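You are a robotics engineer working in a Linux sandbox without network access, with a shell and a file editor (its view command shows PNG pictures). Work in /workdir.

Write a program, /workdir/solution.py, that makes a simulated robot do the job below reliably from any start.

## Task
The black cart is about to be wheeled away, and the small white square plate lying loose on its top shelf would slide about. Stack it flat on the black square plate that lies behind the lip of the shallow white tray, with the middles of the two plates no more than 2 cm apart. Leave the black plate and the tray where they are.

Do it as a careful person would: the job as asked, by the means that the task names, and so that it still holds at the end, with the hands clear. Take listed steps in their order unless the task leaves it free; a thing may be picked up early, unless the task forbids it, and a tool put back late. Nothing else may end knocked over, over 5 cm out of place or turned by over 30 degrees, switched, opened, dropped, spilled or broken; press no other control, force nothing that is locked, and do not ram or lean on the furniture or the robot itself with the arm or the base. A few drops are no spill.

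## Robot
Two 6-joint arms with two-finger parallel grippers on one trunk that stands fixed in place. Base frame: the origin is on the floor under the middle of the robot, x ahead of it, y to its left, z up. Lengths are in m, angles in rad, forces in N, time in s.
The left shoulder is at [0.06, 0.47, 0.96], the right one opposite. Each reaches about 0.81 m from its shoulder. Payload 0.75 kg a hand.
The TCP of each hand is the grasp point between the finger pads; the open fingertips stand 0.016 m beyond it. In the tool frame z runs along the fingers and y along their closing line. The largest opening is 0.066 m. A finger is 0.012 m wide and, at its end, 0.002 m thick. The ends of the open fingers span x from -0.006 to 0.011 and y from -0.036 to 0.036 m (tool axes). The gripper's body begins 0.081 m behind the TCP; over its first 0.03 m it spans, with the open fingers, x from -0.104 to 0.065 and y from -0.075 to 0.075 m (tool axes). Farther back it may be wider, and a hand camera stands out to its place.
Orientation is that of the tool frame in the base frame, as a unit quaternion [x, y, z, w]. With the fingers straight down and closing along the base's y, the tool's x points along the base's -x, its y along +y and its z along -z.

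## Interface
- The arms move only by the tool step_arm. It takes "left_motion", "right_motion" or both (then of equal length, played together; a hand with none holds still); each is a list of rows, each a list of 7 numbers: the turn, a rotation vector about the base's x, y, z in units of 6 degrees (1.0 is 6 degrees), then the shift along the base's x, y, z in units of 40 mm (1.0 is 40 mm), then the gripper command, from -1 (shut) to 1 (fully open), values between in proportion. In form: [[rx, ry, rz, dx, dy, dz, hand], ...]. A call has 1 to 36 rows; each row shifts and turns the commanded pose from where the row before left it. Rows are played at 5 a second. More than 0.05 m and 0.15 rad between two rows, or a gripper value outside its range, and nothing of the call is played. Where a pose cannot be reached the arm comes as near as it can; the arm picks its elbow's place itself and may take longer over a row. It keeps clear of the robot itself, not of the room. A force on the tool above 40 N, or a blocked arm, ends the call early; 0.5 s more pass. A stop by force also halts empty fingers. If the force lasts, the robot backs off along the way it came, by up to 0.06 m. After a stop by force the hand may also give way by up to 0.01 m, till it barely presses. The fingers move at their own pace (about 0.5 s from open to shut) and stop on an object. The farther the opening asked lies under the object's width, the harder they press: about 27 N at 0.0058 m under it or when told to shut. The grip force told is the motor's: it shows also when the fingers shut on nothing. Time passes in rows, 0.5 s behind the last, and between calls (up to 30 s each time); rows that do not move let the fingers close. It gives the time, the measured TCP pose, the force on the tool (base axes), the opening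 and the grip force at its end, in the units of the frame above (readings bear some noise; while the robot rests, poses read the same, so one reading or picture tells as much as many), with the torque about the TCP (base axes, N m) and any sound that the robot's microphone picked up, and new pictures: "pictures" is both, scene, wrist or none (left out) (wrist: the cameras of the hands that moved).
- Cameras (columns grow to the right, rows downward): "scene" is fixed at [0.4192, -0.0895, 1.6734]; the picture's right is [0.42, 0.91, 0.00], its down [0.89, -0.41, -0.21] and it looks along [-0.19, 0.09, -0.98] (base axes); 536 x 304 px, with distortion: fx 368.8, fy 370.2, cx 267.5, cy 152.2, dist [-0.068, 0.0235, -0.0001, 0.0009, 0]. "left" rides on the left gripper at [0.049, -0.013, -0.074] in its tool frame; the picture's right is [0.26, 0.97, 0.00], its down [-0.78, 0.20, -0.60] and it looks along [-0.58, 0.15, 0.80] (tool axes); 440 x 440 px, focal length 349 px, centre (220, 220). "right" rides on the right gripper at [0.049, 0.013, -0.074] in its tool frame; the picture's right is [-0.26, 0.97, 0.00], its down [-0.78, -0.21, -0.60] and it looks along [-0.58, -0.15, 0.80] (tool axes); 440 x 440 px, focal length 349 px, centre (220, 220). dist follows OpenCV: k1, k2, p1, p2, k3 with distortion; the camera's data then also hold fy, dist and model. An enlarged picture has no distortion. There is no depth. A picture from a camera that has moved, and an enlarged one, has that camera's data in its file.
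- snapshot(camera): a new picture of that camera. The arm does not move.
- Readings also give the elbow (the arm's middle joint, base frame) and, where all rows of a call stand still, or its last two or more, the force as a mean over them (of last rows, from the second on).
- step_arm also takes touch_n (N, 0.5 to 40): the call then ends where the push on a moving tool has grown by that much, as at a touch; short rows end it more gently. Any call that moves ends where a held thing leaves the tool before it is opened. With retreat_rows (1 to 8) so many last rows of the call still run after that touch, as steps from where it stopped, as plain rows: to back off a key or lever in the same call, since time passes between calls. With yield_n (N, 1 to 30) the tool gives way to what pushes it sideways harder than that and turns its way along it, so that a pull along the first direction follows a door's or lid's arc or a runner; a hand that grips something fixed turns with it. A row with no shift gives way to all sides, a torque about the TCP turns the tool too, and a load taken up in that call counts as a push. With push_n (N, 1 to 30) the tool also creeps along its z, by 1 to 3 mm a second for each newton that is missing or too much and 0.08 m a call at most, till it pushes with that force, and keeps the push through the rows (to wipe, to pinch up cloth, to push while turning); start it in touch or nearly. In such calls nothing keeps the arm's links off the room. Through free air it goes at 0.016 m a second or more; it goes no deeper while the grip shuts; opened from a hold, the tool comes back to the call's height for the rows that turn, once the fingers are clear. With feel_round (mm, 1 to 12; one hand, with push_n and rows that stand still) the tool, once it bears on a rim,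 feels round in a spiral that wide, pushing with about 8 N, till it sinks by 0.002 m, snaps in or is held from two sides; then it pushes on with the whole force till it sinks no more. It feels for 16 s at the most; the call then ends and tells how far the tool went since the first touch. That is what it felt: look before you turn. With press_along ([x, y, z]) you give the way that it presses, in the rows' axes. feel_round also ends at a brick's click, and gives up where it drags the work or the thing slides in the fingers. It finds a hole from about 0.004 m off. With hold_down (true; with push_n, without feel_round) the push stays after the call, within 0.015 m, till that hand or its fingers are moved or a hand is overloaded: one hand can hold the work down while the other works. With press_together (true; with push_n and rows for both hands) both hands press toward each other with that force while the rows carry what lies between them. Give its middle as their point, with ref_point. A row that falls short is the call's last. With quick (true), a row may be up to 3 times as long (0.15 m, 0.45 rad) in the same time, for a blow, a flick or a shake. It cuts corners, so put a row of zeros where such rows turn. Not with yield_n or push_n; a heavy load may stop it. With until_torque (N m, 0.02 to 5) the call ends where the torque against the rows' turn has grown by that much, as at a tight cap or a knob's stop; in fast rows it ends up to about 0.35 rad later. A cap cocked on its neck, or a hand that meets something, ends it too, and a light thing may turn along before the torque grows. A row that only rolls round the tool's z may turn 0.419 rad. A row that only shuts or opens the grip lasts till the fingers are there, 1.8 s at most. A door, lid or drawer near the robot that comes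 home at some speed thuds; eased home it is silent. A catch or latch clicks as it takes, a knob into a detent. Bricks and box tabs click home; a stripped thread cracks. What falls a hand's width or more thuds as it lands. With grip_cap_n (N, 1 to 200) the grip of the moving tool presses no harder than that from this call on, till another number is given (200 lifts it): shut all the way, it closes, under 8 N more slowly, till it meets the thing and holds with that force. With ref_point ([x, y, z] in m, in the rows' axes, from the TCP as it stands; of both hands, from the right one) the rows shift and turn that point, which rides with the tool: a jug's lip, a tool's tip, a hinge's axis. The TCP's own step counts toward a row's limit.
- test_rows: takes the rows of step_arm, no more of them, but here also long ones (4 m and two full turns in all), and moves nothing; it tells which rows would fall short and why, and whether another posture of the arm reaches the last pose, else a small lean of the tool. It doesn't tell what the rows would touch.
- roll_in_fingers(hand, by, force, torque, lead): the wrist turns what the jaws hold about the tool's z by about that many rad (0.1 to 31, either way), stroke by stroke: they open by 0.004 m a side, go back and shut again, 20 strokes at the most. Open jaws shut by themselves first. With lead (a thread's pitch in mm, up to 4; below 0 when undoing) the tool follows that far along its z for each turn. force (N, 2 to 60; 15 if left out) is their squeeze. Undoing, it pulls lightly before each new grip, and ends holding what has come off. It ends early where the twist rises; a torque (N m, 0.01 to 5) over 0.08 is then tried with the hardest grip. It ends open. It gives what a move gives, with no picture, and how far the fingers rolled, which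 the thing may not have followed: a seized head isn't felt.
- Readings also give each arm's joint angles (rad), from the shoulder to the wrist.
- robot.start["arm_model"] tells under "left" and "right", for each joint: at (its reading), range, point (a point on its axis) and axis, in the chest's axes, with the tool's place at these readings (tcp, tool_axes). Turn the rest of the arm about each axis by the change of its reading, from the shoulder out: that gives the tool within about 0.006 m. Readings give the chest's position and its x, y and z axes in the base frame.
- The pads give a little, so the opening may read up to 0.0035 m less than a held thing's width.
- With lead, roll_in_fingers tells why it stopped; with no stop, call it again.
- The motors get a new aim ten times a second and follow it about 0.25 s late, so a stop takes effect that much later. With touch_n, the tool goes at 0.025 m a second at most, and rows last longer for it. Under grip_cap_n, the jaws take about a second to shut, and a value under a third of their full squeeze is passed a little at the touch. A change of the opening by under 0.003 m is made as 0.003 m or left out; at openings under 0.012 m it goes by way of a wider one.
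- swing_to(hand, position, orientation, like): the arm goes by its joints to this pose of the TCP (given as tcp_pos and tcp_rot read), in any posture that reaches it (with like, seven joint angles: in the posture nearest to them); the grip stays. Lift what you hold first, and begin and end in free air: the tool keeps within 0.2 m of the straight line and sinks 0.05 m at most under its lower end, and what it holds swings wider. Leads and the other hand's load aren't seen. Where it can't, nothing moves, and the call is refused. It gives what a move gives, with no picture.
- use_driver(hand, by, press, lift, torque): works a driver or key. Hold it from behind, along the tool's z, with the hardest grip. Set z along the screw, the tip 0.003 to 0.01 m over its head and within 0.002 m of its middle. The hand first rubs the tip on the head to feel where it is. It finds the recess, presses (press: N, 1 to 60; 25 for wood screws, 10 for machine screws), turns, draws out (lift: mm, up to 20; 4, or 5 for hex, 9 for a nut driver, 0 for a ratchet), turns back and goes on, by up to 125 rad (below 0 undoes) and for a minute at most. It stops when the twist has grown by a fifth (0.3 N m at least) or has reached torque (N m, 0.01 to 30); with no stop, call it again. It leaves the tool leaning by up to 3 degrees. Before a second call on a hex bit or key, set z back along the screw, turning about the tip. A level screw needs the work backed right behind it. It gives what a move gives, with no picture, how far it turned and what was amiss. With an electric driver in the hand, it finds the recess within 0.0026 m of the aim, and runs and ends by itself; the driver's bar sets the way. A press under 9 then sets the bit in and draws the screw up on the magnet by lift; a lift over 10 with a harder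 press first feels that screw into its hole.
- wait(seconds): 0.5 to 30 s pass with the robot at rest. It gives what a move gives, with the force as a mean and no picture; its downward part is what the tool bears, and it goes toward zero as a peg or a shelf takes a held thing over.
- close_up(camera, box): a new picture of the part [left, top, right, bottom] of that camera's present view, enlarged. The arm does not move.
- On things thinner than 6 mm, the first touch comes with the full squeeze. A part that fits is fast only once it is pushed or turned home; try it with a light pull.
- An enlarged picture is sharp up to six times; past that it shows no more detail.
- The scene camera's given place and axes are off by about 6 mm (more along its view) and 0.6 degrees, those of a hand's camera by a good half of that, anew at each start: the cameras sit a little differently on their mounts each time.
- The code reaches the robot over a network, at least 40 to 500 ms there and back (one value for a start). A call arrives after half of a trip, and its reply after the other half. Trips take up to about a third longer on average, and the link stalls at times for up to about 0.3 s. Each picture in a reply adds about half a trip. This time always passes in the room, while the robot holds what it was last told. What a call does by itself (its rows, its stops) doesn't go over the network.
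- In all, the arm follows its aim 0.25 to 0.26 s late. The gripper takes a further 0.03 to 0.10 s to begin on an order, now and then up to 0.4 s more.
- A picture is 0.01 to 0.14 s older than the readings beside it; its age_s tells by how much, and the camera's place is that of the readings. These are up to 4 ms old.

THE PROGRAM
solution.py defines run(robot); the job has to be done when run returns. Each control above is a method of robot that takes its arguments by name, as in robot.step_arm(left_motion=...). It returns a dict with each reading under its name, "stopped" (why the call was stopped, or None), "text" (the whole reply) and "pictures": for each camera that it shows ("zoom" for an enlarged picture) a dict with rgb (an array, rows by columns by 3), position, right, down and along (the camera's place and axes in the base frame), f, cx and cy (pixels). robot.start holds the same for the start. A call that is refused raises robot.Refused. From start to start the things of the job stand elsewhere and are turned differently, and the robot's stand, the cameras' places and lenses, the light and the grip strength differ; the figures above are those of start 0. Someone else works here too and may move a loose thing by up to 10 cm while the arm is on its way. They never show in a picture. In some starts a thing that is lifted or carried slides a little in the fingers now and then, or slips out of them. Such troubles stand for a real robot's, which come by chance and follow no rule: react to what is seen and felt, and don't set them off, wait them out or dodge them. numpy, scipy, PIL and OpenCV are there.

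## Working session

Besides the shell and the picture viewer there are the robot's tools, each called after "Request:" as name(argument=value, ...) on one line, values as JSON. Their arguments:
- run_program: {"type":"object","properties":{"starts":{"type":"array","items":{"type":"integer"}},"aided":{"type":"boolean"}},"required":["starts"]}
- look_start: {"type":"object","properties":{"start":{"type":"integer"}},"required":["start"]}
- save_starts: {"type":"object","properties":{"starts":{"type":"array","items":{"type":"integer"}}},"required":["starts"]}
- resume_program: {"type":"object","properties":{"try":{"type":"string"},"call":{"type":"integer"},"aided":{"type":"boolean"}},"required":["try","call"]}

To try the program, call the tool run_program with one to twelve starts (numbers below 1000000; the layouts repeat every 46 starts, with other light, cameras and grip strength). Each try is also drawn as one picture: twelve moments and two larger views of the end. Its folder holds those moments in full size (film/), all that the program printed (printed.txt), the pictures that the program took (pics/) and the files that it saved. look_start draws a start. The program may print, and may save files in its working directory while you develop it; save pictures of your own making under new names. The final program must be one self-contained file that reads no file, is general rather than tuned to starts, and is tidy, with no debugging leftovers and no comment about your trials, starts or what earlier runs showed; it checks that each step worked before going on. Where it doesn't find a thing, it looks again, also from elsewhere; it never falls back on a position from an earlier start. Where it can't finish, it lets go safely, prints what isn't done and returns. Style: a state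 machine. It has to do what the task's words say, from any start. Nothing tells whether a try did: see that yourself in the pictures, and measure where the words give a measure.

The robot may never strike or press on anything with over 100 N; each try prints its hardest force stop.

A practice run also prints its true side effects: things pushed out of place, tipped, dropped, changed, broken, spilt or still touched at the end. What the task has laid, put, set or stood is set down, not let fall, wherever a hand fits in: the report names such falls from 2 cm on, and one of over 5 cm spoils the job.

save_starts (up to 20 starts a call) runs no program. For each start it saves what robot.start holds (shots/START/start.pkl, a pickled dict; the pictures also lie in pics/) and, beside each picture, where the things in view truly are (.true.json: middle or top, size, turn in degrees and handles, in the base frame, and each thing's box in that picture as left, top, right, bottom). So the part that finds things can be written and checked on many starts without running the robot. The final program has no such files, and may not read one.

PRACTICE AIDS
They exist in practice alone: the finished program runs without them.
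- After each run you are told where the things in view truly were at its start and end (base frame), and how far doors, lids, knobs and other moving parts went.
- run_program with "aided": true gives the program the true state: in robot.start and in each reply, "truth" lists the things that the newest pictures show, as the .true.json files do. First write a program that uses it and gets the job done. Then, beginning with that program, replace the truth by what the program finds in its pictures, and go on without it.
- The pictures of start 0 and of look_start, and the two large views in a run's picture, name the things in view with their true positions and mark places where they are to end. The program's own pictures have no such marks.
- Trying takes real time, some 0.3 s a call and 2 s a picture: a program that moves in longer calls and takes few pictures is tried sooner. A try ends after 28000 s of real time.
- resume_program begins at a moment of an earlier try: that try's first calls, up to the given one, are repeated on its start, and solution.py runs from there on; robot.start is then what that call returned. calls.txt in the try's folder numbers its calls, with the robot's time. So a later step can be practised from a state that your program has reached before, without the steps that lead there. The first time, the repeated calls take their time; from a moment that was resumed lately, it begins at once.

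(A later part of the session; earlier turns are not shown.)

Request:
run_program(starts=[4611,4614,4617,4618,4624,4628,4629,4632,4634,4635,4636,4640])

```text
start 4611: the program ran to its end; ended at 54 s after 33 calls; force stops 0; side effects: none; picture: runs/020_start4611/film.png
truly, at the start (base frame, m): plastic specimen middle [0.347, 0.07, 0.853], turned 0.0 degrees; plastic specimen middle [0.405, -0.08, 0.857], turned 2.0 degrees; specimen tray middle [0.367, -0.08, 0.856], turned 0.0 degrees; led driver middle [0.362, -0.264, 0.869], turned -8.0 degrees; power supply middle [0.357, -0.42, 0.871], turned -2.0 degrees; smoke sensor middle [0.564, -0.266, 0.872], turned 3.0 degrees; relay box middle [0.55, -0.43, 0.875], turned 0.0 degrees
truly, at the end (base frame, m): plastic specimen middle [0.405, -0.078, 0.863], turned 2.0 degrees; plastic specimen middle [0.405, -0.078, 0.857], turned 2.0 degrees; specimen tray middle [0.367, -0.078, 0.856], turned 0.0 degrees; power supply middle [0.357, -0.418, 0.871], turned -2.0 degrees; relay box middle [0.55, -0.429, 0.875], turned 0.0 degrees; led driver middle [0.362, -0.262, 0.869], turned -8.0 degrees; smoke sensor middle [0.564, -0.264, 0.872], turned 3.0 degrees

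start 4614: the program ran to its end; ended at 57 s after 33 calls; force stops 0; side effects: none; picture: runs/020_start4614/film.png
truly, at the start (base frame, m): plastic specimen middle [0.35, 0.073, 0.853], turned 0.0 degrees; plastic specimen middle [0.408, -0.077, 0.857], turned 2.0 degrees; specimen tray middle [0.37, -0.077, 0.856], turned 0.0 degrees; led driver middle [0.365, -0.261, 0.869], turned -8.0 degrees; power supply middle [0.36, -0.417, 0.871], turned -2.0 degrees; smoke sensor middle [0.567, -0.263, 0.872], turned 3.0 degrees
truly, at the end (base frame, m): plastic specimen middle [0.41, -0.075, 0.863], turned 1.0 degrees; plastic specimen middle [0.408, -0.076, 0.857], turned 2.0 degrees; specimen tray middle [0.37, -0.076, 0.856], turned 0.0 degrees; power supply middle [0.36, -0.416, 0.871], turned -2.0 degrees; relay box middle [0.553, -0.426, 0.875], turned 0.0 degrees; led driver middle [0.365, -0.259, 0.869], turned -8.0 degrees; smoke sensor middle [0.567, -0.262, 0.872], turned 3.0 degrees

start 4617: the program ran to its end; ended at 53 s after 37 calls; force stops 0; side effects: none; picture: runs/020_start4617/film.png
truly, at the start (base frame, m): plastic specimen middle [0.4, 0.024, 0.853], turned 0.0 degrees; plastic specimen middle [0.458, -0.126, 0.857], turned 2.0 degrees; specimen tray middle [0.42, -0.126, 0.856], turned 0.0 degrees; led driver middle [0.415, -0.31, 0.869], turned -8.0 degrees; power supply middle [0.41, -0.466, 0.871], turned -2.0 degrees; smoke sensor middle [0.617, -0.312, 0.872], turned 3.0 degrees
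truly, at the end (base frame, m): plastic specimen middle [0.456, -0.126, 0.863], turned 2.0 degrees; plastic specimen middle [0.455, -0.124, 0.857], turned 2.0 degrees; specimen tray middle [0.42, -0.124, 0.856], turned 0.0 degrees; power supply middle [0.41, -0.464, 0.871], turned -2.0 degrees; led driver middle [0.415, -0.308, 0.869], turned -8.0 degrees; relay box middle [0.603, -0.475, 0.875], turned 0.0 degrees

start 4618: the program ran to its end; ended at 56 s after 33 calls; force stops 0; side effects: none; picture: runs/020_start4618/film.png
truly, at the start (base frame, m): plastic specimen middle [0.342, 0.07, 0.853], turned 0.0 degrees; plastic specimen middle [0.4, -0.08, 0.857], turned 2.0 degrees; specimen tray middle [0.362, -0.08, 0.856], turned 0.0 degrees; led driver middle [0.357, -0.264, 0.869], turned -8.0 degrees; smoke sensor middle [0.559, -0.266, 0.872], turned 3.0 degrees; power supply middle [0.352, -0.42, 0.871], turned -2.0 degrees
truly, at the end (base frame, m): plastic specimen middle [0.399, -0.079, 0.863], turned 2.0 degrees; plastic specimen middle [0.4, -0.08, 0.857], turned 2.0 degrees; specimen tray middle [0.362, -0.08, 0.856], turned 0.0 degrees; power supply middle [0.352, -0.42, 0.871], turned -2.0 degrees; relay box middle [0.545, -0.43, 0.875], turned 0.0 degrees; led driver middle [0.357, -0.264, 0.869], turned -8.0 degrees; smoke sensor middle [0.559, -0.266, 0.872], turned 3.0 degrees

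start 4624: the program ran to its end; ended at 67 s after 35 calls; force stops 0; side effects: none; picture: runs/020_start4624/film.png
truly, at the start (base frame, m): plastic specimen middle [0.35, 0.175, 0.853], turned 0.0 degrees; plastic specimen middle [0.408, 0.025, 0.857], turned 2.0 degrees; specimen tray middle [0.37, 0.025, 0.856], turned 0.0 degrees; led driver middle [0.365, -0.159, 0.869], turned -8.0 degrees; power supply middle [0.36, -0.315, 0.871], turned -2.0 degrees; smoke sensor middle [0.567, -0.161, 0.872], turned 3.0 degrees; relay box middle [0.553, -0.325, 0.875], turned 0.0 degrees
truly, at the end (base frame, m): plastic specimen middle [0.407, 0.023, 0.863], turned 2.0 degrees; plastic specimen middle [0.408, 0.024, 0.857], turned 2.0 degrees; specimen tray middle [0.37, 0.024, 0.856], turned 0.0 degrees; power supply middle [0.36, -0.316, 0.871], turned -2.0 degrees; relay box middle [0.553, -0.326, 0.875], turned 0.0 degrees

start 4628: the program ran to its end; ended at 53 s after 33 calls; force stops 0; side effects: none; picture: runs/020_start4628/film.png
truly, at the start (base frame, m): plastic specimen middle [0.345, 0.07, 0.853], turned 0.0 degrees; plastic specimen middle [0.403, -0.08, 0.857], turned 2.0 degrees; specimen tray middle [0.365, -0.08, 0.856], turned 0.0 degrees; led driver middle [0.36, -0.264, 0.869], turned -8.0 degrees; smoke sensor middle [0.562, -0.266, 0.872], turned 3.0 degrees; power supply middle [0.355, -0.42, 0.871], turned -2.0 degrees; relay box middle [0.548, -0.43, 0.875], turned 0.0 degrees
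truly, at the end (base frame, m): plastic specimen middle [0.401, -0.077, 0.863], turned 1.0 degrees; plastic specimen middle [0.4, -0.079, 0.857], turned 2.0 degrees; specimen tray middle [0.365, -0.08, 0.856], turned 0.0 degrees; power supply middle [0.355, -0.42, 0.871], turned -2.0 degrees; relay box middle [0.548, -0.43, 0.875], turned 0.0 degrees; led driver middle [0.36, -0.263, 0.869], turned -8.0 degrees; smoke sensor middle [0.562, -0.265, 0.872], turned 3.0 degrees

start 4629: the program ran to its end; ended at 56 s after 33 calls; force stops 0; side effects: none; picture: runs/020_start4629/film.png
truly, at the start (base frame, m): plastic specimen middle [0.396, 0.02, 0.853], turned 0.0 degrees; plastic specimen middle [0.454, -0.13, 0.857], turned 2.0 degrees; specimen tray middle [0.416, -0.13, 0.856], turned 0.0 degrees; led driver middle [0.411, -0.314, 0.869], turned -8.0 degrees; power supply middle [0.406, -0.47, 0.871], turned -2.0 degrees; smoke sensor middle [0.613, -0.316, 0.872], turned 3.0 degrees
truly, at the end (base frame, m): plastic specimen middle [0.455, -0.129, 0.863], turned 2.0 degrees; plastic specimen middle [0.454, -0.129, 0.857], turned 2.0 degrees; specimen tray middle [0.416, -0.129, 0.856], turned 0.0 degrees; power supply middle [0.406, -0.47, 0.871], turned -2.0 degrees; led driver middle [0.411, -0.313, 0.869], turned -8.0 degrees; relay box middle [0.599, -0.48, 0.875], turned 0.0 degrees; smoke sensor middle [0.613, -0.315, 0.872], turned 3.0 degrees

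start 4632: the program ran to its end; ended at 55 s after 35 calls; force stops 0; side effects: none; picture: runs/020_start4632/film.png
truly, at the start (base frame, m): plastic specimen middle [0.35, -0.033, 0.853], turned 0.0 degrees; plastic specimen middle [0.408, -0.183, 0.857], turned 2.0 degrees; specimen tray middle [0.37, -0.183, 0.856], turned 0.0 degrees; led driver middle [0.365, -0.367, 0.869], turned -8.0 degrees; power supply middle [0.36, -0.523, 0.871], turned -2.0 degrees; smoke sensor middle [0.567, -0.369, 0.872], turned 3.0 degrees; relay box middle [0.553, -0.533, 0.875], turned 0.0 degrees
truly, at the end (base frame, m): plastic specimen middle [0.41, -0.182, 0.863], turned 2.0 degrees; plastic specimen middle [0.408, -0.183, 0.857], turned 2.0 degrees; specimen tray middle [0.37, -0.183, 0.856], turned 0.0 degrees; power supply middle [0.36, -0.523, 0.871], turned -2.0 degrees; led driver middle [0.365, -0.366, 0.869], turned -8.0 degrees; relay box middle [0.553, -0.533, 0.875], turned 0.0 degrees

start 4634: the program ran to its end; ended at 62 s after 34 calls; force stops 0; side effects: none; picture: runs/020_start4634/film.png
truly, at the start (base frame, m): plastic specimen middle [0.35, 0.072, 0.853], turned 0.0 degrees; plastic specimen middle [0.408, -0.078, 0.857], turned 2.0 degrees; specimen tray middle [0.37, -0.078, 0.856], turned 0.0 degrees; led driver middle [0.365, -0.262, 0.869], turned -8.0 degrees; power supply middle [0.36, -0.418, 0.871], turned -2.0 degrees; smoke sensor middle [0.567, -0.264, 0.872], turned 3.0 degrees; relay box middle [0.553, -0.428, 0.875], turned 0.0 degrees
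truly, at the end (base frame, m): plastic specimen middle [0.408, -0.076, 0.863], turned 1.0 degrees; plastic specimen middle [0.406, -0.076, 0.857], turned 1.0 degrees; specimen tray middle [0.37, -0.077, 0.856], turned 0.0 degrees; power supply middle [0.36, -0.417, 0.871], turned -2.0 degrees; relay box middle [0.553, -0.427, 0.875], turned 0.0 degrees; led driver middle [0.365, -0.26, 0.869], turned -8.0 degrees; smoke sensor middle [0.567, -0.262, 0.872], turned 3.0 degrees

start 4635: the program ran to its end; ended at 52 s after 36 calls; force stops 0; side effects: none; picture: runs/020_start4635/film.png
truly, at the start (base frame, m): plastic specimen middle [0.354, 0.07, 0.853], turned 0.0 degrees; plastic specimen middle [0.412, -0.08, 0.857], turned 2.0 degrees; specimen tray middle [0.374, -0.08, 0.856], turned 0.0 degrees; led driver middle [0.369, -0.264, 0.869], turned -8.0 degrees; power supply middle [0.364, -0.42, 0.871], turned -2.0 degrees; smoke sensor middle [0.571, -0.266, 0.872], turned 3.0 degrees; relay box middle [0.557, -0.43, 0.875], turned 0.0 degrees
truly, at the end (base frame, m): plastic specimen middle [0.412, -0.079, 0.863], turned 2.0 degrees; plastic specimen middle [0.412, -0.08, 0.857], turned 2.0 degrees; specimen tray middle [0.374, -0.08, 0.856], turned 0.0 degrees; power supply middle [0.364, -0.42, 0.871], turned -2.0 degrees; relay box middle [0.557, -0.43, 0.875], turned 0.0 degrees; led driver middle [0.369, -0.264, 0.869], turned -8.0 degrees; smoke sensor middle [0.571, -0.266, 0.872], turned 3.0 degrees

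start 4636: the program ran to its end; ended at 54 s after 35 calls; force stops 0; side effects: none; picture: runs/020_start4636/film.png
truly, at the start (base frame, m): plastic specimen middle [0.4, 0.047, 0.853], turned 0.0 degrees; plastic specimen middle [0.458, -0.103, 0.857], turned 2.0 degrees; specimen tray middle [0.42, -0.103, 0.856], turned 0.0 degrees; led driver middle [0.415, -0.287, 0.869], turned -8.0 degrees; power supply middle [0.41, -0.443, 0.871], turned -2.0 degrees; smoke sensor middle [0.617, -0.289, 0.872], turned 3.0 degrees; relay box middle [0.603, -0.453, 0.875], turned 0.0 degrees
truly, at the end (base frame, m): plastic specimen middle [0.458, -0.1, 0.863], turned 1.0 degrees; plastic specimen middle [0.458, -0.102, 0.857], turned 2.0 degrees; specimen tray middle [0.42, -0.103, 0.856], turned 0.0 degrees; power supply middle [0.41, -0.443, 0.871], turned -2.0 degrees; led driver middle [0.415, -0.286, 0.869], turned -8.0 degrees; relay box middle [0.603, -0.453, 0.875], turned 0.0 degrees

start 4640: the program ran to its end; ended at 63 s after 34 calls; force stops 0; side effects: none; picture: runs/020_start4640/film.png
truly, at the start (base frame, m): plastic specimen middle [0.35, -0.015, 0.853], turned 0.0 degrees; plastic specimen middle [0.408, -0.165, 0.857], turned 2.0 degrees; specimen tray middle [0.37, -0.165, 0.856], turned 0.0 degrees; led driver middle [0.365, -0.349, 0.869], turned -8.0 degrees; power supply middle [0.36, -0.505, 0.871], turned -2.0 degrees; smoke sensor middle [0.567, -0.351, 0.872], turned 3.0 degrees; relay box middle [0.553, -0.515, 0.875], turned 0.0 degrees
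truly, at the end (base frame, m): plastic specimen middle [0.408, -0.163, 0.863], turned 2.0 degrees; specimen tray middle [0.37, -0.164, 0.856], turned 0.0 degrees; power supply middle [0.36, -0.504, 0.871], turned -2.0 degrees; led driver middle [0.365, -0.348, 0.869], turned -8.0 degrees; relay box middle [0.553, -0.515, 0.875], turned 0.0 degrees; smoke sensor middle [0.567, -0.35, 0.872], turned 3.0 degrees
```

View /workdir/runs/020_start4640/film.png

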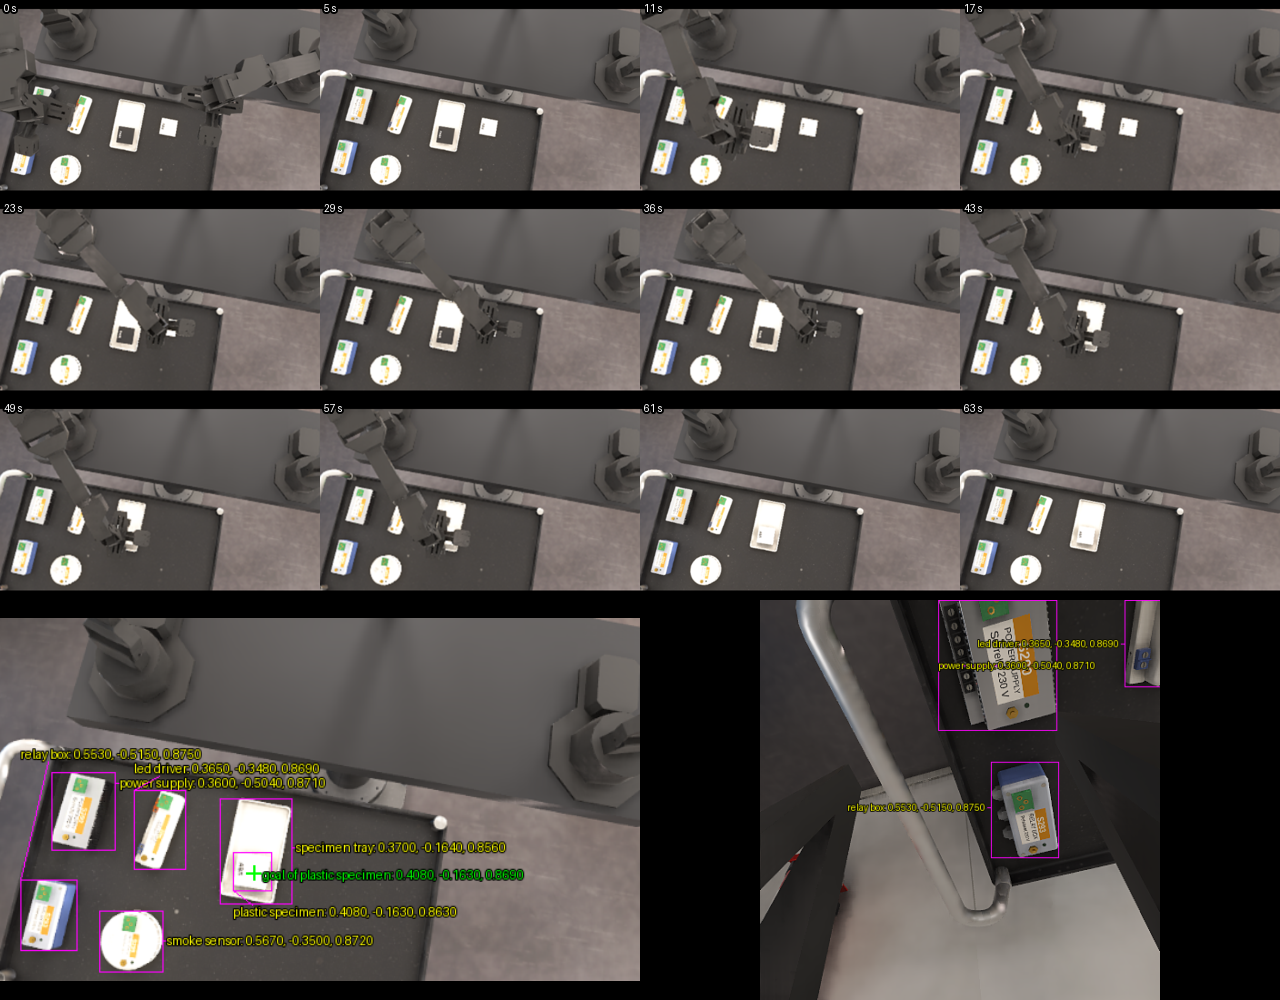

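```bash
cd /workdir && for d in runs/020_*; do echo "$d: $(wc -c < $d/printed.txt) $(head -c 300 $d/printed.txt)"; done; md5sum solution.py
```

```text
runs/020_start4611: 0 
runs/020_start4614: 0 
runs/020_start4617: 0 
runs/020_start4618: 0 
runs/020_start4624: 0 
runs/020_start4628: 0 
runs/020_start4629: 0 
runs/020_start4632: 0 
runs/020_start4634: 0 
runs/020_start4635: 0 
runs/020_start4636: 0 
runs/020_start4640: 0 
2530fa521c3b00be3fac9e7f1d788a98  solution.py
```

Request:
run_program(starts=[69041,69004,69008,69013,69021,69033,69000,69001,69002,69003,69005,69006])

```text
start 69041: the program ran to its end; ended at 63 s after 34 calls; force stops 0; side effects: none; picture: runs/021_start69041/film.png
truly, at the start (base frame, m): plastic specimen middle [0.35, 0.066, 0.853], turned 0.0 degrees; plastic specimen middle [0.408, -0.084, 0.857], turned 2.0 degrees; specimen tray middle [0.37, -0.084, 0.856], turned 0.0 degrees; led driver middle [0.365, -0.268, 0.869], turned -8.0 degrees; power supply middle [0.36, -0.424, 0.871], turned -2.0 degrees; smoke sensor middle [0.567, -0.27, 0.872], turned 3.0 degrees; relay box middle [0.553, -0.434, 0.875], turned 0.0 degrees
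truly, at the end (base frame, m): plastic specimen middle [0.408, -0.082, 0.863], turned 2.0 degrees; plastic specimen middle [0.408, -0.083, 0.857], turned 2.0 degrees; specimen tray middle [0.37, -0.083, 0.856], turned 0.0 degrees; power supply middle [0.36, -0.423, 0.871], turned -2.0 degrees; relay box middle [0.553, -0.434, 0.875], turned 0.0 degrees; led driver middle [0.365, -0.267, 0.869], turned -8.0 degrees; smoke sensor middle [0.567, -0.269, 0.872], turned 3.0 degrees

start 69004: the program ran to its end; ended at 84 s after 38 calls; force stops 0; side effects: none; picture: runs/021_start69004/film.png
truly, at the start (base frame, m): plastic specimen middle [0.511, 0.02, 0.853], turned 0.0 degrees; plastic specimen middle [0.569, -0.13, 0.857], turned 2.0 degrees; specimen tray middle [0.531, -0.13, 0.856], turned 0.0 degrees; led driver middle [0.526, -0.314, 0.869], turned -8.0 degrees; power supply middle [0.521, -0.47, 0.871], turned -2.0 degrees
truly, at the end (base frame, m): plastic specimen middle [0.569, -0.129, 0.863], turned -9.0 degrees; plastic specimen middle [0.569, -0.13, 0.857], turned 2.0 degrees; specimen tray middle [0.531, -0.13, 0.856], turned 0.0 degrees; power supply middle [0.521, -0.47, 0.871], turned -2.0 degrees; led driver middle [0.526, -0.313, 0.869], turned -8.0 degrees

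start 69008: the program ran to its end; ended at 117 s after 60 calls; force stops 0; side effects: none; picture: runs/021_start69008/film.png
truly, at the start (base frame, m): plastic specimen middle [0.564, 0.02, 0.853], turned 0.0 degrees; plastic specimen middle [0.622, -0.13, 0.857], turned 2.0 degrees; specimen tray middle [0.584, -0.13, 0.856], turned 0.0 degrees; led driver middle [0.579, -0.314, 0.869], turned -8.0 degrees
truly, at the end (base frame, m): plastic specimen middle [0.624, -0.131, 0.863], turned -78.0 degrees; plastic specimen middle [0.622, -0.13, 0.857], turned 2.0 degrees; specimen tray middle [0.584, -0.13, 0.856], turned 0.0 degrees; power supply middle [0.574, -0.47, 0.871], turned -2.0 degrees; led driver middle [0.579, -0.314, 0.869], turned -8.0 degrees

start 69013: the program ran to its end; ended at 52 s after 34 calls; force stops 0; side effects: none; picture: runs/021_start69013/film.png
truly, at the start (base frame, m): plastic specimen middle [0.522, 0.02, 0.853], turned 0.0 degrees; plastic specimen middle [0.58, -0.13, 0.857], turned 2.0 degrees; specimen tray middle [0.542, -0.13, 0.856], turned 0.0 degrees; led driver middle [0.537, -0.314, 0.869], turned -8.0 degrees; power supply middle [0.532, -0.47, 0.871], turned -2.0 degrees
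truly, at the end (base frame, m): plastic specimen middle [0.581, -0.127, 0.863], turned -8.0 degrees; plastic specimen middle [0.58, -0.129, 0.857], turned 2.0 degrees; specimen tray middle [0.542, -0.129, 0.856], turned 0.0 degrees; power supply middle [0.532, -0.469, 0.871], turned -2.0 degrees; led driver middle [0.537, -0.313, 0.869], turned -8.0 degrees

start 69021: the program ran to its end; ended at 122 s after 62 calls; force stops 0; side effects: none; picture: runs/021_start69021/film.png
truly, at the start (base frame, m): plastic specimen middle [0.533, 0.07, 0.853], turned 0.0 degrees; plastic specimen middle [0.591, -0.08, 0.857], turned 2.0 degrees; specimen tray middle [0.553, -0.08, 0.856], turned 0.0 degrees; led driver middle [0.548, -0.264, 0.869], turned -8.0 degrees; power supply middle [0.543, -0.42, 0.871], turned -2.0 degrees; smoke sensor middle [0.75, -0.266, 0.872], turned 3.0 degrees
truly, at the end (base frame, m): plastic specimen middle [0.592, -0.08, 0.863], turned -78.0 degrees; plastic specimen middle [0.59, -0.079, 0.857], turned 2.0 degrees; specimen tray middle [0.553, -0.082, 0.856], turned 0.0 degrees; power supply middle [0.543, -0.422, 0.871], turned -2.0 degrees; led driver middle [0.548, -0.266, 0.869], turned -8.0 degrees

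start 69033: the program ran to its end; ended at 96 s after 57 calls; force stops 0; side effects: none; picture: runs/021_start69033/film.png
truly, at the start (base frame, m): plastic specimen middle [0.569, 0.07, 0.853], turned 0.0 degrees; plastic specimen middle [0.627, -0.08, 0.857], turned 2.0 degrees; specimen tray middle [0.589, -0.08, 0.856], turned 0.0 degrees; led driver middle [0.584, -0.264, 0.869], turned -8.0 degrees; power supply middle [0.579, -0.42, 0.871], turned -2.0 degrees
truly, at the end (base frame, m): plastic specimen middle [0.629, -0.08, 0.863], turned -70.0 degrees; plastic specimen middle [0.627, -0.081, 0.857], turned 2.0 degrees; specimen tray middle [0.589, -0.081, 0.856], turned 0.0 degrees; power supply middle [0.579, -0.421, 0.871], turned -2.0 degrees

start 69000: the program ran to its end; ended at 53 s after 33 calls; force stops 0; side effects: none; picture: runs/021_start69000/film.png
truly, at the start (base frame, m): plastic specimen middle [0.383, 0.02, 0.853], turned 0.0 degrees; plastic specimen middle [0.441, -0.13, 0.857], turned 2.0 degrees; specimen tray middle [0.403, -0.13, 0.856], turned 0.0 degrees; led driver middle [0.398, -0.314, 0.869], turned -8.0 degrees; power supply middle [0.393, -0.47, 0.871], turned -2.0 degrees; smoke sensor middle [0.6, -0.316, 0.872], turned 3.0 degrees; relay box middle [0.586, -0.48, 0.875], turned 0.0 degrees
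truly, at the end (base frame, m): plastic specimen middle [0.441, -0.129, 0.863], turned 2.0 degrees; plastic specimen middle [0.441, -0.129, 0.857], turned 2.0 degrees; specimen tray middle [0.403, -0.129, 0.856], turned 0.0 degrees; power supply middle [0.393, -0.469, 0.871], turned -2.0 degrees; led driver middle [0.398, -0.312, 0.869], turned -8.0 degrees; relay box middle [0.586, -0.479, 0.875], turned 0.0 degrees; smoke sensor middle [0.6, -0.314, 0.872], turned 3.0 degrees

start 69001: the program ran to its end; ended at 45 s after 30 calls; force stops 0; side effects: none; picture: runs/021_start69001/film.png
truly, at the start (base frame, m): plastic specimen middle [0.4, -0.166, 0.853], turned 0.0 degrees; plastic specimen middle [0.458, -0.316, 0.857], turned 2.0 degrees; specimen tray middle [0.42, -0.316, 0.856], turned 0.0 degrees; led driver middle [0.415, -0.5, 0.869], turned -8.0 degrees; power supply middle [0.41, -0.656, 0.871], turned -2.0 degrees; smoke sensor middle [0.617, -0.502, 0.872], turned 3.0 degrees; relay box middle [0.603, -0.666, 0.875], turned 0.0 degrees
truly, at the end (base frame, m): plastic specimen middle [0.459, -0.315, 0.863], turned 2.0 degrees; plastic specimen middle [0.458, -0.316, 0.857], turned 2.0 degrees; specimen tray middle [0.42, -0.316, 0.856], turned 0.0 degrees; led driver middle [0.415, -0.5, 0.869], turned -8.0 degrees; power supply middle [0.41, -0.656, 0.871], turned -2.0 degrees; smoke sensor middle [0.617, -0.502, 0.872], turned 3.0 degrees; relay box middle [0.603, -0.667, 0.875], turned 0.0 degrees

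start 69002: the program ran to its end; ended at 53 s after 35 calls; force stops 0; side effects: none; picture: runs/021_start69002/film.png
truly, at the start (base frame, m): plastic specimen middle [0.374, 0.02, 0.853], turned 0.0 degrees; plastic specimen middle [0.432, -0.13, 0.857], turned 2.0 degrees; specimen tray middle [0.394, -0.13, 0.856], turned 0.0 degrees; led driver middle [0.389, -0.314, 0.869], turned -8.0 degrees; power supply middle [0.384, -0.47, 0.871], turned -2.0 degrees; smoke sensor middle [0.591, -0.316, 0.872], turned 3.0 degrees; relay box middle [0.577, -0.48, 0.875], turned 0.0 degrees
truly, at the end (base frame, m): plastic specimen middle [0.431, -0.128, 0.863], turned 2.0 degrees; plastic specimen middle [0.432, -0.13, 0.857], turned 2.0 degrees; specimen tray middle [0.394, -0.13, 0.856], turned 0.0 degrees; power supply middle [0.384, -0.47, 0.871], turned -2.0 degrees; relay box middle [0.577, -0.48, 0.875], turned 0.0 degrees; led driver middle [0.389, -0.314, 0.869], turned -8.0 degrees; smoke sensor middle [0.591, -0.316, 0.872], turned 3.0 degrees

start 69003: the program ran to its end; ended at 52 s after 33 calls; force stops 0; side effects: none; picture: runs/021_start69003/film.png
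truly, at the start (base frame, m): plastic specimen middle [0.35, 0.145, 0.853], turned 0.0 degrees; plastic specimen middle [0.408, -0.005, 0.857], turned 2.0 degrees; specimen tray middle [0.37, -0.005, 0.856], turned 0.0 degrees; led driver middle [0.365, -0.189, 0.869], turned -8.0 degrees; smoke sensor middle [0.567, -0.191, 0.872], turned 3.0 degrees; power supply middle [0.36, -0.345, 0.871], turned -2.0 degrees; relay box middle [0.553, -0.355, 0.875], turned 0.0 degrees
truly, at the end (base frame, m): plastic specimen middle [0.409, -0.005, 0.863], turned 2.0 degrees; plastic specimen middle [0.411, -0.005, 0.857], turned 2.0 degrees; specimen tray middle [0.37, -0.005, 0.856], turned 0.0 degrees; power supply middle [0.36, -0.345, 0.871], turned -2.0 degrees; relay box middle [0.553, -0.355, 0.875], turned 0.0 degrees; led driver middle [0.365, -0.188, 0.869], turned -8.0 degrees

start 69005: the program ran to its end; ended at 56 s after 35 calls; force stops 0; side effects: none; picture: runs/021_start69005/film.png
truly, at the start (base frame, m): plastic specimen middle [0.35, 0.208, 0.853], turned 0.0 degrees; plastic specimen middle [0.408, 0.058, 0.857], turned 2.0 degrees; specimen tray middle [0.37, 0.058, 0.856], turned 0.0 degrees; led driver middle [0.365, -0.126, 0.869], turned -8.0 degrees; power supply middle [0.36, -0.282, 0.871], turned -2.0 degrees; smoke sensor middle [0.567, -0.128, 0.872], turned 3.0 degrees; relay box middle [0.553, -0.292, 0.875], turned 0.0 degrees
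truly, at the end (base frame, m): plastic specimen middle [0.408, 0.056, 0.863], turned 2.0 degrees; plastic specimen middle [0.408, 0.057, 0.857], turned 2.0 degrees; specimen tray middle [0.37, 0.057, 0.856], turned 0.0 degrees; power supply middle [0.36, -0.283, 0.871], turned -2.0 degrees; relay box middle [0.553, -0.293, 0.875], turned 0.0 degrees

start 69006: the program ran to its end; ended at 58 s after 33 calls; force stops 0; side effects: none; picture: runs/021_start69006/film.png
truly, at the start (base frame, m): plastic specimen middle [0.339, 0.07, 0.853], turned 0.0 degrees; plastic specimen middle [0.397, -0.08, 0.857], turned 2.0 degrees; specimen tray middle [0.359, -0.08, 0.856], turned 0.0 degrees; led driver middle [0.354, -0.264, 0.869], turned -8.0 degrees; smoke sensor middle [0.556, -0.266, 0.872], turned 3.0 degrees; power supply middle [0.349, -0.42, 0.871], turned -2.0 degrees; relay box middle [0.542, -0.43, 0.875], turned 0.0 degrees
truly, at the end (base frame, m): plastic specimen middle [0.398, -0.077, 0.863], turned 0.0 degrees; plastic specimen middle [0.397, -0.077, 0.857], turned 2.0 degrees; specimen tray middle [0.359, -0.078, 0.856], turned 0.0 degrees; power supply middle [0.349, -0.418, 0.871], turned -2.0 degrees; relay box middle [0.542, -0.428, 0.875], turned 0.0 degrees; led driver middle [0.354, -0.261, 0.869], turned -8.0 degrees
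```

View /workdir/runs/021_start69033/film.png

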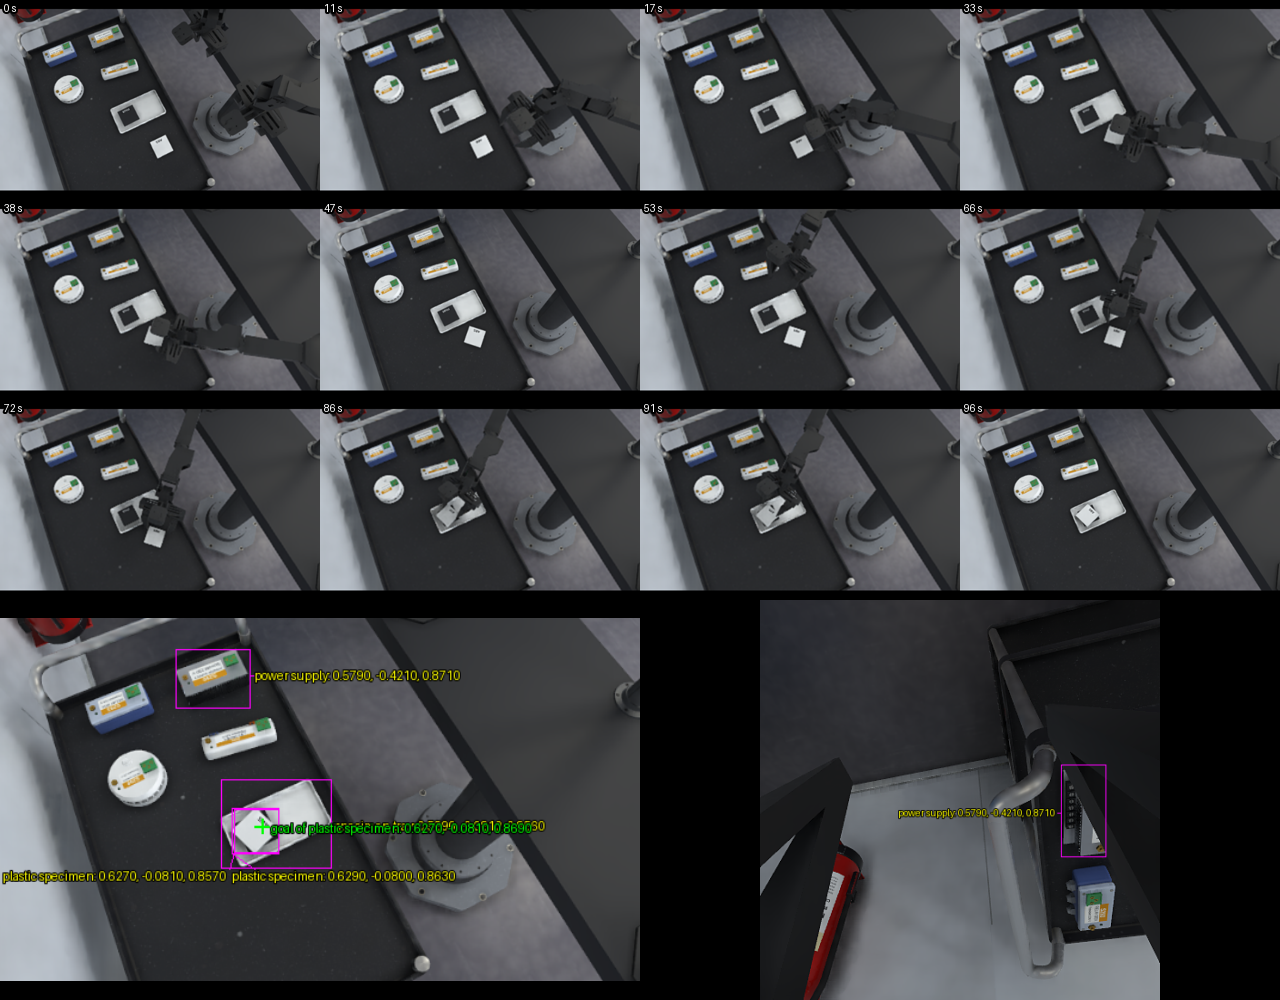

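```bash
cd /workdir && for d in runs/021_*; do echo "$d: $(wc -c < $d/printed.txt) $(head -c 300 $d/printed.txt)"; done; md5sum solution.py; cut -c1-170 runs/021_start69021/calls.txt | head -70
```

```text
runs/021_start69000: 0 
runs/021_start69001: 0 
runs/021_start69002: 0 
runs/021_start69003: 0 
runs/021_start69004: 0 
runs/021_start69005: 0 
runs/021_start69006: 0 
runs/021_start69008: 0 
runs/021_start69013: 0 
runs/021_start69021: 0 
runs/021_start69033: 0 
runs/021_start69041: 0 
2530fa521c3b00be3fac9e7f1d788a98  solution.py
1 2.4 s swing_to
2 4.7 s swing_to
3 5.1 s snapshot
4 6.3 s close_up
5 12.5 s step_arm
6 14.6 s step_arm
7 15.0 s snapshot
8 19.2 s step_arm
9 19.6 s snapshot
10 22.8 s step_arm
11 23.2 s snapshot
12 25.7 s step_arm
13 26.3 s snapshot
14 29.2 s step_arm
15 29.7 s snapshot
16 32.5 s step_arm
17 34.7 s step_arm
18 35.1 s snapshot
19 41.0 s step_arm
20 41.5 s snapshot
21 44.4 s step_arm
22 46.0 s step_arm
23 47.8 s step_arm
24 49.9 s step_arm
25 51.2 s step_arm
26 53.0 s step_arm
27 55.5 s step_arm
28 58.2 s step_arm
29 60.5 s swing_to
30 60.8 s snapshot
31 62.0 s close_up
32 67.4 s step_arm
33 69.5 s step_arm
34 70.0 s snapshot
35 72.6 s step_arm
36 73.0 s snapshot
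37 76.1 s step_arm
38 79.3 s step_arm
39 79.7 s snapshot
40 83.3 s step_arm
41 83.7 s snapshot
42 86.7 s step_arm
43 87.1 s snapshot
44 89.4 s step_arm
45 89.7 s snapshot
46 92.8 s step_arm
47 93.2 s snapshot
48 95.9 s step_arm
49 98.5 s step_arm
50 98.8 s snapshot
51 104.2 s step_arm
52 104.6 s snapshot
53 107.3 s step_arm
54 109.0 s step_arm
55 110.3 s step_arm
56 111.5 s step_arm
57 113.4 s step_arm
58 115.7 s step_arm
59 118.3 s step_arm
60 120.5 s swing_to
61 120.8 s snapshot
62 121.9 s close_up
```

```bash
python3 -c "
import random
random.seed(7)
r=[7,9,10,12,15,16,19,20,22,23,25,26,27,30,31,37,38,39,42,43,44,45,8,33]
s=[46*random.randint(2000,21000)+k for k in r]
print(s[:12]);print(s[12:])"
```

```text
[580113, 319387, 687112, 164784, 201173, 899730, 233883, 643192, 179422, 856865, 415635, 148514]
[221563, 745644, 722323, 197331, 454794, 228751, 922618, 731903, 181100, 944333, 278584, 428523]
```

Request:
run_program(starts=[580113,319387,687112,164784,201173,899730,233883,643192,179422,856865,415635,148514])

```text
start 580113: the program ran to its end; ended at 61 s after 33 calls; force stops 0; side effects: none; picture: runs/022_start580113/film.png
truly, at the start (base frame, m): plastic specimen middle [0.4, 0.104, 0.853], turned 0.0 degrees; plastic specimen middle [0.458, -0.046, 0.857], turned 2.0 degrees; specimen tray middle [0.42, -0.046, 0.856], turned 0.0 degrees; led driver middle [0.415, -0.23, 0.869], turned -8.0 degrees; power supply middle [0.41, -0.386, 0.871], turned -2.0 degrees; smoke sensor middle [0.617, -0.232, 0.872], turned 3.0 degrees; relay box middle [0.603, -0.396, 0.875], turned 0.0 degrees
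truly, at the end (base frame, m): plastic specimen middle [0.458, -0.048, 0.863], turned 12.0 degrees; plastic specimen middle [0.458, -0.046, 0.857], turned 2.0 degrees; specimen tray middle [0.42, -0.046, 0.856], turned 0.0 degrees; power supply middle [0.41, -0.386, 0.871], turned -2.0 degrees; relay box middle [0.603, -0.397, 0.875], turned 0.0 degrees; led driver middle [0.415, -0.23, 0.869], turned -8.0 degrees

start 319387: the program ran to its end; ended at 65 s after 37 calls; force stops 0; side effects: none; picture: runs/022_start319387/film.png
truly, at the start (base frame, m): plastic specimen middle [0.4, -0.134, 0.853], turned 0.0 degrees; plastic specimen middle [0.458, -0.284, 0.857], turned 2.0 degrees; specimen tray middle [0.42, -0.284, 0.856], turned 0.0 degrees; led driver middle [0.415, -0.468, 0.869], turned -8.0 degrees; power supply middle [0.41, -0.624, 0.871], turned -2.0 degrees; smoke sensor middle [0.617, -0.47, 0.872], turned 3.0 degrees
truly, at the end (base frame, m): plastic specimen middle [0.459, -0.283, 0.863], turned 2.0 degrees; specimen tray middle [0.42, -0.284, 0.856], turned 0.0 degrees; power supply middle [0.41, -0.624, 0.871], turned -2.0 degrees; led driver middle [0.415, -0.468, 0.869], turned -8.0 degrees; relay box middle [0.603, -0.634, 0.875], turned 0.0 degrees; smoke sensor middle [0.617, -0.47, 0.872], turned 3.0 degrees

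start 687112: the program ran to its end; ended at 57 s after 33 calls; force stops 0; side effects: none; picture: runs/022_start687112/film.png
truly, at the start (base frame, m): plastic specimen middle [0.376, 0.07, 0.853], turned 0.0 degrees; plastic specimen middle [0.434, -0.08, 0.857], turned 2.0 degrees; specimen tray middle [0.396, -0.08, 0.856], turned 0.0 degrees; led driver middle [0.391, -0.264, 0.869], turned -8.0 degrees; smoke sensor middle [0.593, -0.266, 0.872], turned 3.0 degrees; power supply middle [0.386, -0.42, 0.871], turned -2.0 degrees; relay box middle [0.579, -0.43, 0.875], turned 0.0 degrees
truly, at the end (base frame, m): plastic specimen middle [0.431, -0.079, 0.863], turned 2.0 degrees; specimen tray middle [0.396, -0.079, 0.856], turned 0.0 degrees; power supply middle [0.386, -0.42, 0.871], turned -2.0 degrees; relay box middle [0.579, -0.43, 0.875], turned 0.0 degrees; led driver middle [0.391, -0.263, 0.869], turned -8.0 degrees

start 164784: the program ran to its end; ended at 54 s after 34 calls; force stops 0; side effects: none; picture: runs/022_start164784/film.png
truly, at the start (base frame, m): plastic specimen middle [0.3, 0.039, 0.853], turned 0.0 degrees; plastic specimen middle [0.358, -0.111, 0.857], turned 2.0 degrees; specimen tray middle [0.32, -0.111, 0.856], turned 0.0 degrees; led driver middle [0.315, -0.295, 0.869], turned -8.0 degrees; smoke sensor middle [0.517, -0.297, 0.872], turned 3.0 degrees; power supply middle [0.31, -0.451, 0.871], turned -2.0 degrees; relay box middle [0.503, -0.461, 0.875], turned 0.0 degrees
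truly, at the end (base frame, m): plastic specimen middle [0.359, -0.109, 0.863], turned 2.0 degrees; plastic specimen middle [0.358, -0.111, 0.857], turned 2.0 degrees; specimen tray middle [0.32, -0.111, 0.856], turned 0.0 degrees; power supply middle [0.31, -0.451, 0.871], turned -2.0 degrees; relay box middle [0.503, -0.461, 0.875], turned 0.0 degrees; led driver middle [0.315, -0.294, 0.869], turned -8.0 degrees; smoke sensor middle [0.517, -0.296, 0.872], turned 3.0 degrees

start 201173: the program ran to its end; ended at 60 s after 34 calls; force stops 0; side effects: none; picture: runs/022_start201173/film.png
truly, at the start (base frame, m): plastic specimen middle [0.513, -0.03, 0.853], turned 0.0 degrees; plastic specimen middle [0.571, -0.18, 0.857], turned 2.0 degrees; specimen tray middle [0.533, -0.18, 0.856], turned 0.0 degrees; led driver middle [0.528, -0.364, 0.869], turned -8.0 degrees
truly, at the end (base frame, m): plastic specimen middle [0.572, -0.179, 0.863], turned 2.0 degrees; plastic specimen middle [0.571, -0.179, 0.857], turned 2.0 degrees; specimen tray middle [0.533, -0.18, 0.856], turned 0.0 degrees; power supply middle [0.523, -0.52, 0.871], turned -2.0 degrees; led driver middle [0.528, -0.364, 0.869], turned -8.0 degrees

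start 899730: the program ran to its end; ended at 60 s after 33 calls; force stops 0; side effects: none; picture: runs/022_start899730/film.png
truly, at the start (base frame, m): plastic specimen middle [0.481, 0.02, 0.853], turned 0.0 degrees; plastic specimen middle [0.539, -0.13, 0.857], turned 2.0 degrees; specimen tray middle [0.501, -0.13, 0.856], turned 0.0 degrees; led driver middle [0.496, -0.314, 0.869], turned -8.0 degrees; power supply middle [0.491, -0.47, 0.871], turned -2.0 degrees; smoke sensor middle [0.698, -0.316, 0.872], turned 3.0 degrees; relay box middle [0.684, -0.48, 0.875], turned 0.0 degrees
truly, at the end (base frame, m): plastic specimen middle [0.539, -0.128, 0.863], turned 1.0 degrees; plastic specimen middle [0.539, -0.13, 0.857], turned 2.0 degrees; specimen tray middle [0.501, -0.13, 0.856], turned 0.0 degrees; power supply middle [0.491, -0.47, 0.871], turned -2.0 degrees; led driver middle [0.496, -0.313, 0.869], turned -8.0 degrees; relay box middle [0.684, -0.48, 0.875], turned 0.0 degrees

start 233883: the program ran to its end; ended at 52 s after 33 calls; force stops 0; side effects: none; picture: runs/022_start233883/film.png
truly, at the start (base frame, m): plastic specimen middle [0.366, 0.07, 0.853], turned 0.0 degrees; plastic specimen middle [0.424, -0.08, 0.857], turned 2.0 degrees; specimen tray middle [0.386, -0.08, 0.856], turned 0.0 degrees; led driver middle [0.381, -0.264, 0.869], turned -8.0 degrees; smoke sensor middle [0.583, -0.266, 0.872], turned 3.0 degrees; power supply middle [0.376, -0.42, 0.871], turned -2.0 degrees; relay box middle [0.569, -0.43, 0.875], turned 0.0 degrees
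truly, at the end (base frame, m): plastic specimen middle [0.424, -0.078, 0.863], turned 2.0 degrees; plastic specimen middle [0.424, -0.079, 0.857], turned 2.0 degrees; specimen tray middle [0.386, -0.079, 0.856], turned 0.0 degrees; power supply middle [0.376, -0.419, 0.871], turned -2.0 degrees; relay box middle [0.569, -0.43, 0.875], turned 0.0 degrees; led driver middle [0.381, -0.263, 0.869], turned -8.0 degrees; smoke sensor middle [0.583, -0.265, 0.872], turned 3.0 degrees

start 643192: the program ran to its end; ended at 58 s after 36 calls; force stops 0; side effects: none; picture: runs/022_start643192/film.png
truly, at the start (base frame, m): plastic specimen middle [0.4, -0.104, 0.853], turned 0.0 degrees; plastic specimen middle [0.458, -0.254, 0.857], turned 2.0 degrees; specimen tray middle [0.42, -0.254, 0.856], turned 0.0 degrees; led driver middle [0.415, -0.438, 0.869], turned -8.0 degrees; power supply middle [0.41, -0.594, 0.871], turned -2.0 degrees; smoke sensor middle [0.617, -0.44, 0.872], turned 3.0 degrees
truly, at the end (base frame, m): plastic specimen middle [0.459, -0.252, 0.863], turned 2.0 degrees; plastic specimen middle [0.459, -0.253, 0.857], turned 2.0 degrees; specimen tray middle [0.42, -0.254, 0.856], turned 0.0 degrees; power supply middle [0.41, -0.594, 0.871], turned -2.0 degrees; led driver middle [0.415, -0.437, 0.869], turned -8.0 degrees; relay box middle [0.603, -0.604, 0.875], turned 0.0 degrees; smoke sensor middle [0.617, -0.439, 0.872], turned 3.0 degrees

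start 179422: the program ran to its end; ended at 54 s after 35 calls; force stops 0; side effects: none; picture: runs/022_start179422/film.png
truly, at the start (base frame, m): plastic specimen middle [0.4, 0.234, 0.853], turned 0.0 degrees; plastic specimen middle [0.458, 0.084, 0.857], turned 2.0 degrees; specimen tray middle [0.42, 0.084, 0.856], turned 0.0 degrees; led driver middle [0.415, -0.1, 0.869], turned -8.0 degrees; power supply middle [0.41, -0.256, 0.871], turned -2.0 degrees; smoke sensor middle [0.617, -0.102, 0.872], turned 3.0 degrees; relay box middle [0.603, -0.266, 0.875], turned 0.0 degrees
truly, at the end (base frame, m): plastic specimen middle [0.458, 0.084, 0.863], turned 2.0 degrees; plastic specimen middle [0.459, 0.084, 0.857], turned 2.0 degrees; specimen tray middle [0.42, 0.084, 0.856], turned 0.0 degrees; power supply middle [0.41, -0.256, 0.871], turned -2.0 degrees

start 856865: the program ran to its end; ended at 53 s after 36 calls; force stops 0; side effects: none; picture: runs/022_start856865/film.png
truly, at the start (base frame, m): plastic specimen middle [0.297, 0.02, 0.853], turned 0.0 degrees; plastic specimen middle [0.355, -0.13, 0.857], turned 2.0 degrees; specimen tray middle [0.317, -0.13, 0.856], turned 0.0 degrees; led driver middle [0.312, -0.314, 0.869], turned -8.0 degrees; smoke sensor middle [0.514, -0.316, 0.872], turned 3.0 degrees; power supply middle [0.307, -0.47, 0.871], turned -2.0 degrees; relay box middle [0.5, -0.48, 0.875], turned 0.0 degrees
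truly, at the end (base frame, m): plastic specimen middle [0.354, -0.128, 0.863], turned 2.0 degrees; plastic specimen middle [0.352, -0.129, 0.857], turned 2.0 degrees; specimen tray middle [0.317, -0.129, 0.856], turned 0.0 degrees; power supply middle [0.307, -0.469, 0.871], turned -2.0 degrees; relay box middle [0.5, -0.48, 0.875], turned 0.0 degrees; led driver middle [0.312, -0.313, 0.869], turned -8.0 degrees; smoke sensor middle [0.514, -0.315, 0.872], turned 3.0 degrees

start 415635: the program ran to its end; ended at 54 s after 33 calls; force stops 0; side effects: none; picture: runs/022_start415635/film.png
truly, at the start (base frame, m): plastic specimen middle [0.493, 0.02, 0.853], turned 0.0 degrees; plastic specimen middle [0.551, -0.13, 0.857], turned 2.0 degrees; specimen tray middle [0.513, -0.13, 0.856], turned 0.0 degrees; led driver middle [0.508, -0.314, 0.869], turned -8.0 degrees; power supply middle [0.503, -0.47, 0.871], turned -2.0 degrees
truly, at the end (base frame, m): plastic specimen middle [0.551, -0.129, 0.863], turned 2.0 degrees; plastic specimen middle [0.551, -0.13, 0.857], turned 2.0 degrees; specimen tray middle [0.513, -0.13, 0.856], turned 0.0 degrees; power supply middle [0.503, -0.47, 0.871], turned -2.0 degrees; led driver middle [0.508, -0.314, 0.869], turned -8.0 degrees; relay box middle [0.696, -0.48, 0.875], turned 0.0 degrees

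start 148514: the program ran to its end; ended at 58 s after 33 calls; force stops 0; side effects: none; picture: runs/022_start148514/film.png
truly, at the start (base frame, m): plastic specimen middle [0.439, 0.02, 0.853], turned 0.0 degrees; plastic specimen middle [0.497, -0.13, 0.857], turned 2.0 degrees; specimen tray middle [0.459, -0.13, 0.856], turned 0.0 degrees; led driver middle [0.454, -0.314, 0.869], turned -8.0 degrees; power supply middle [0.449, -0.47, 0.871], turned -2.0 degrees
truly, at the end (base frame, m): plastic specimen middle [0.497, -0.128, 0.863], turned 2.0 degrees; plastic specimen middle [0.497, -0.13, 0.857], turned 2.0 degrees; specimen tray middle [0.459, -0.13, 0.856], turned 0.0 degrees; power supply middle [0.449, -0.47, 0.871], turned -2.0 degrees; led driver middle [0.454, -0.314, 0.869], turned -8.0 degrees; relay box middle [0.642, -0.48, 0.875], turned 0.0 degrees
```

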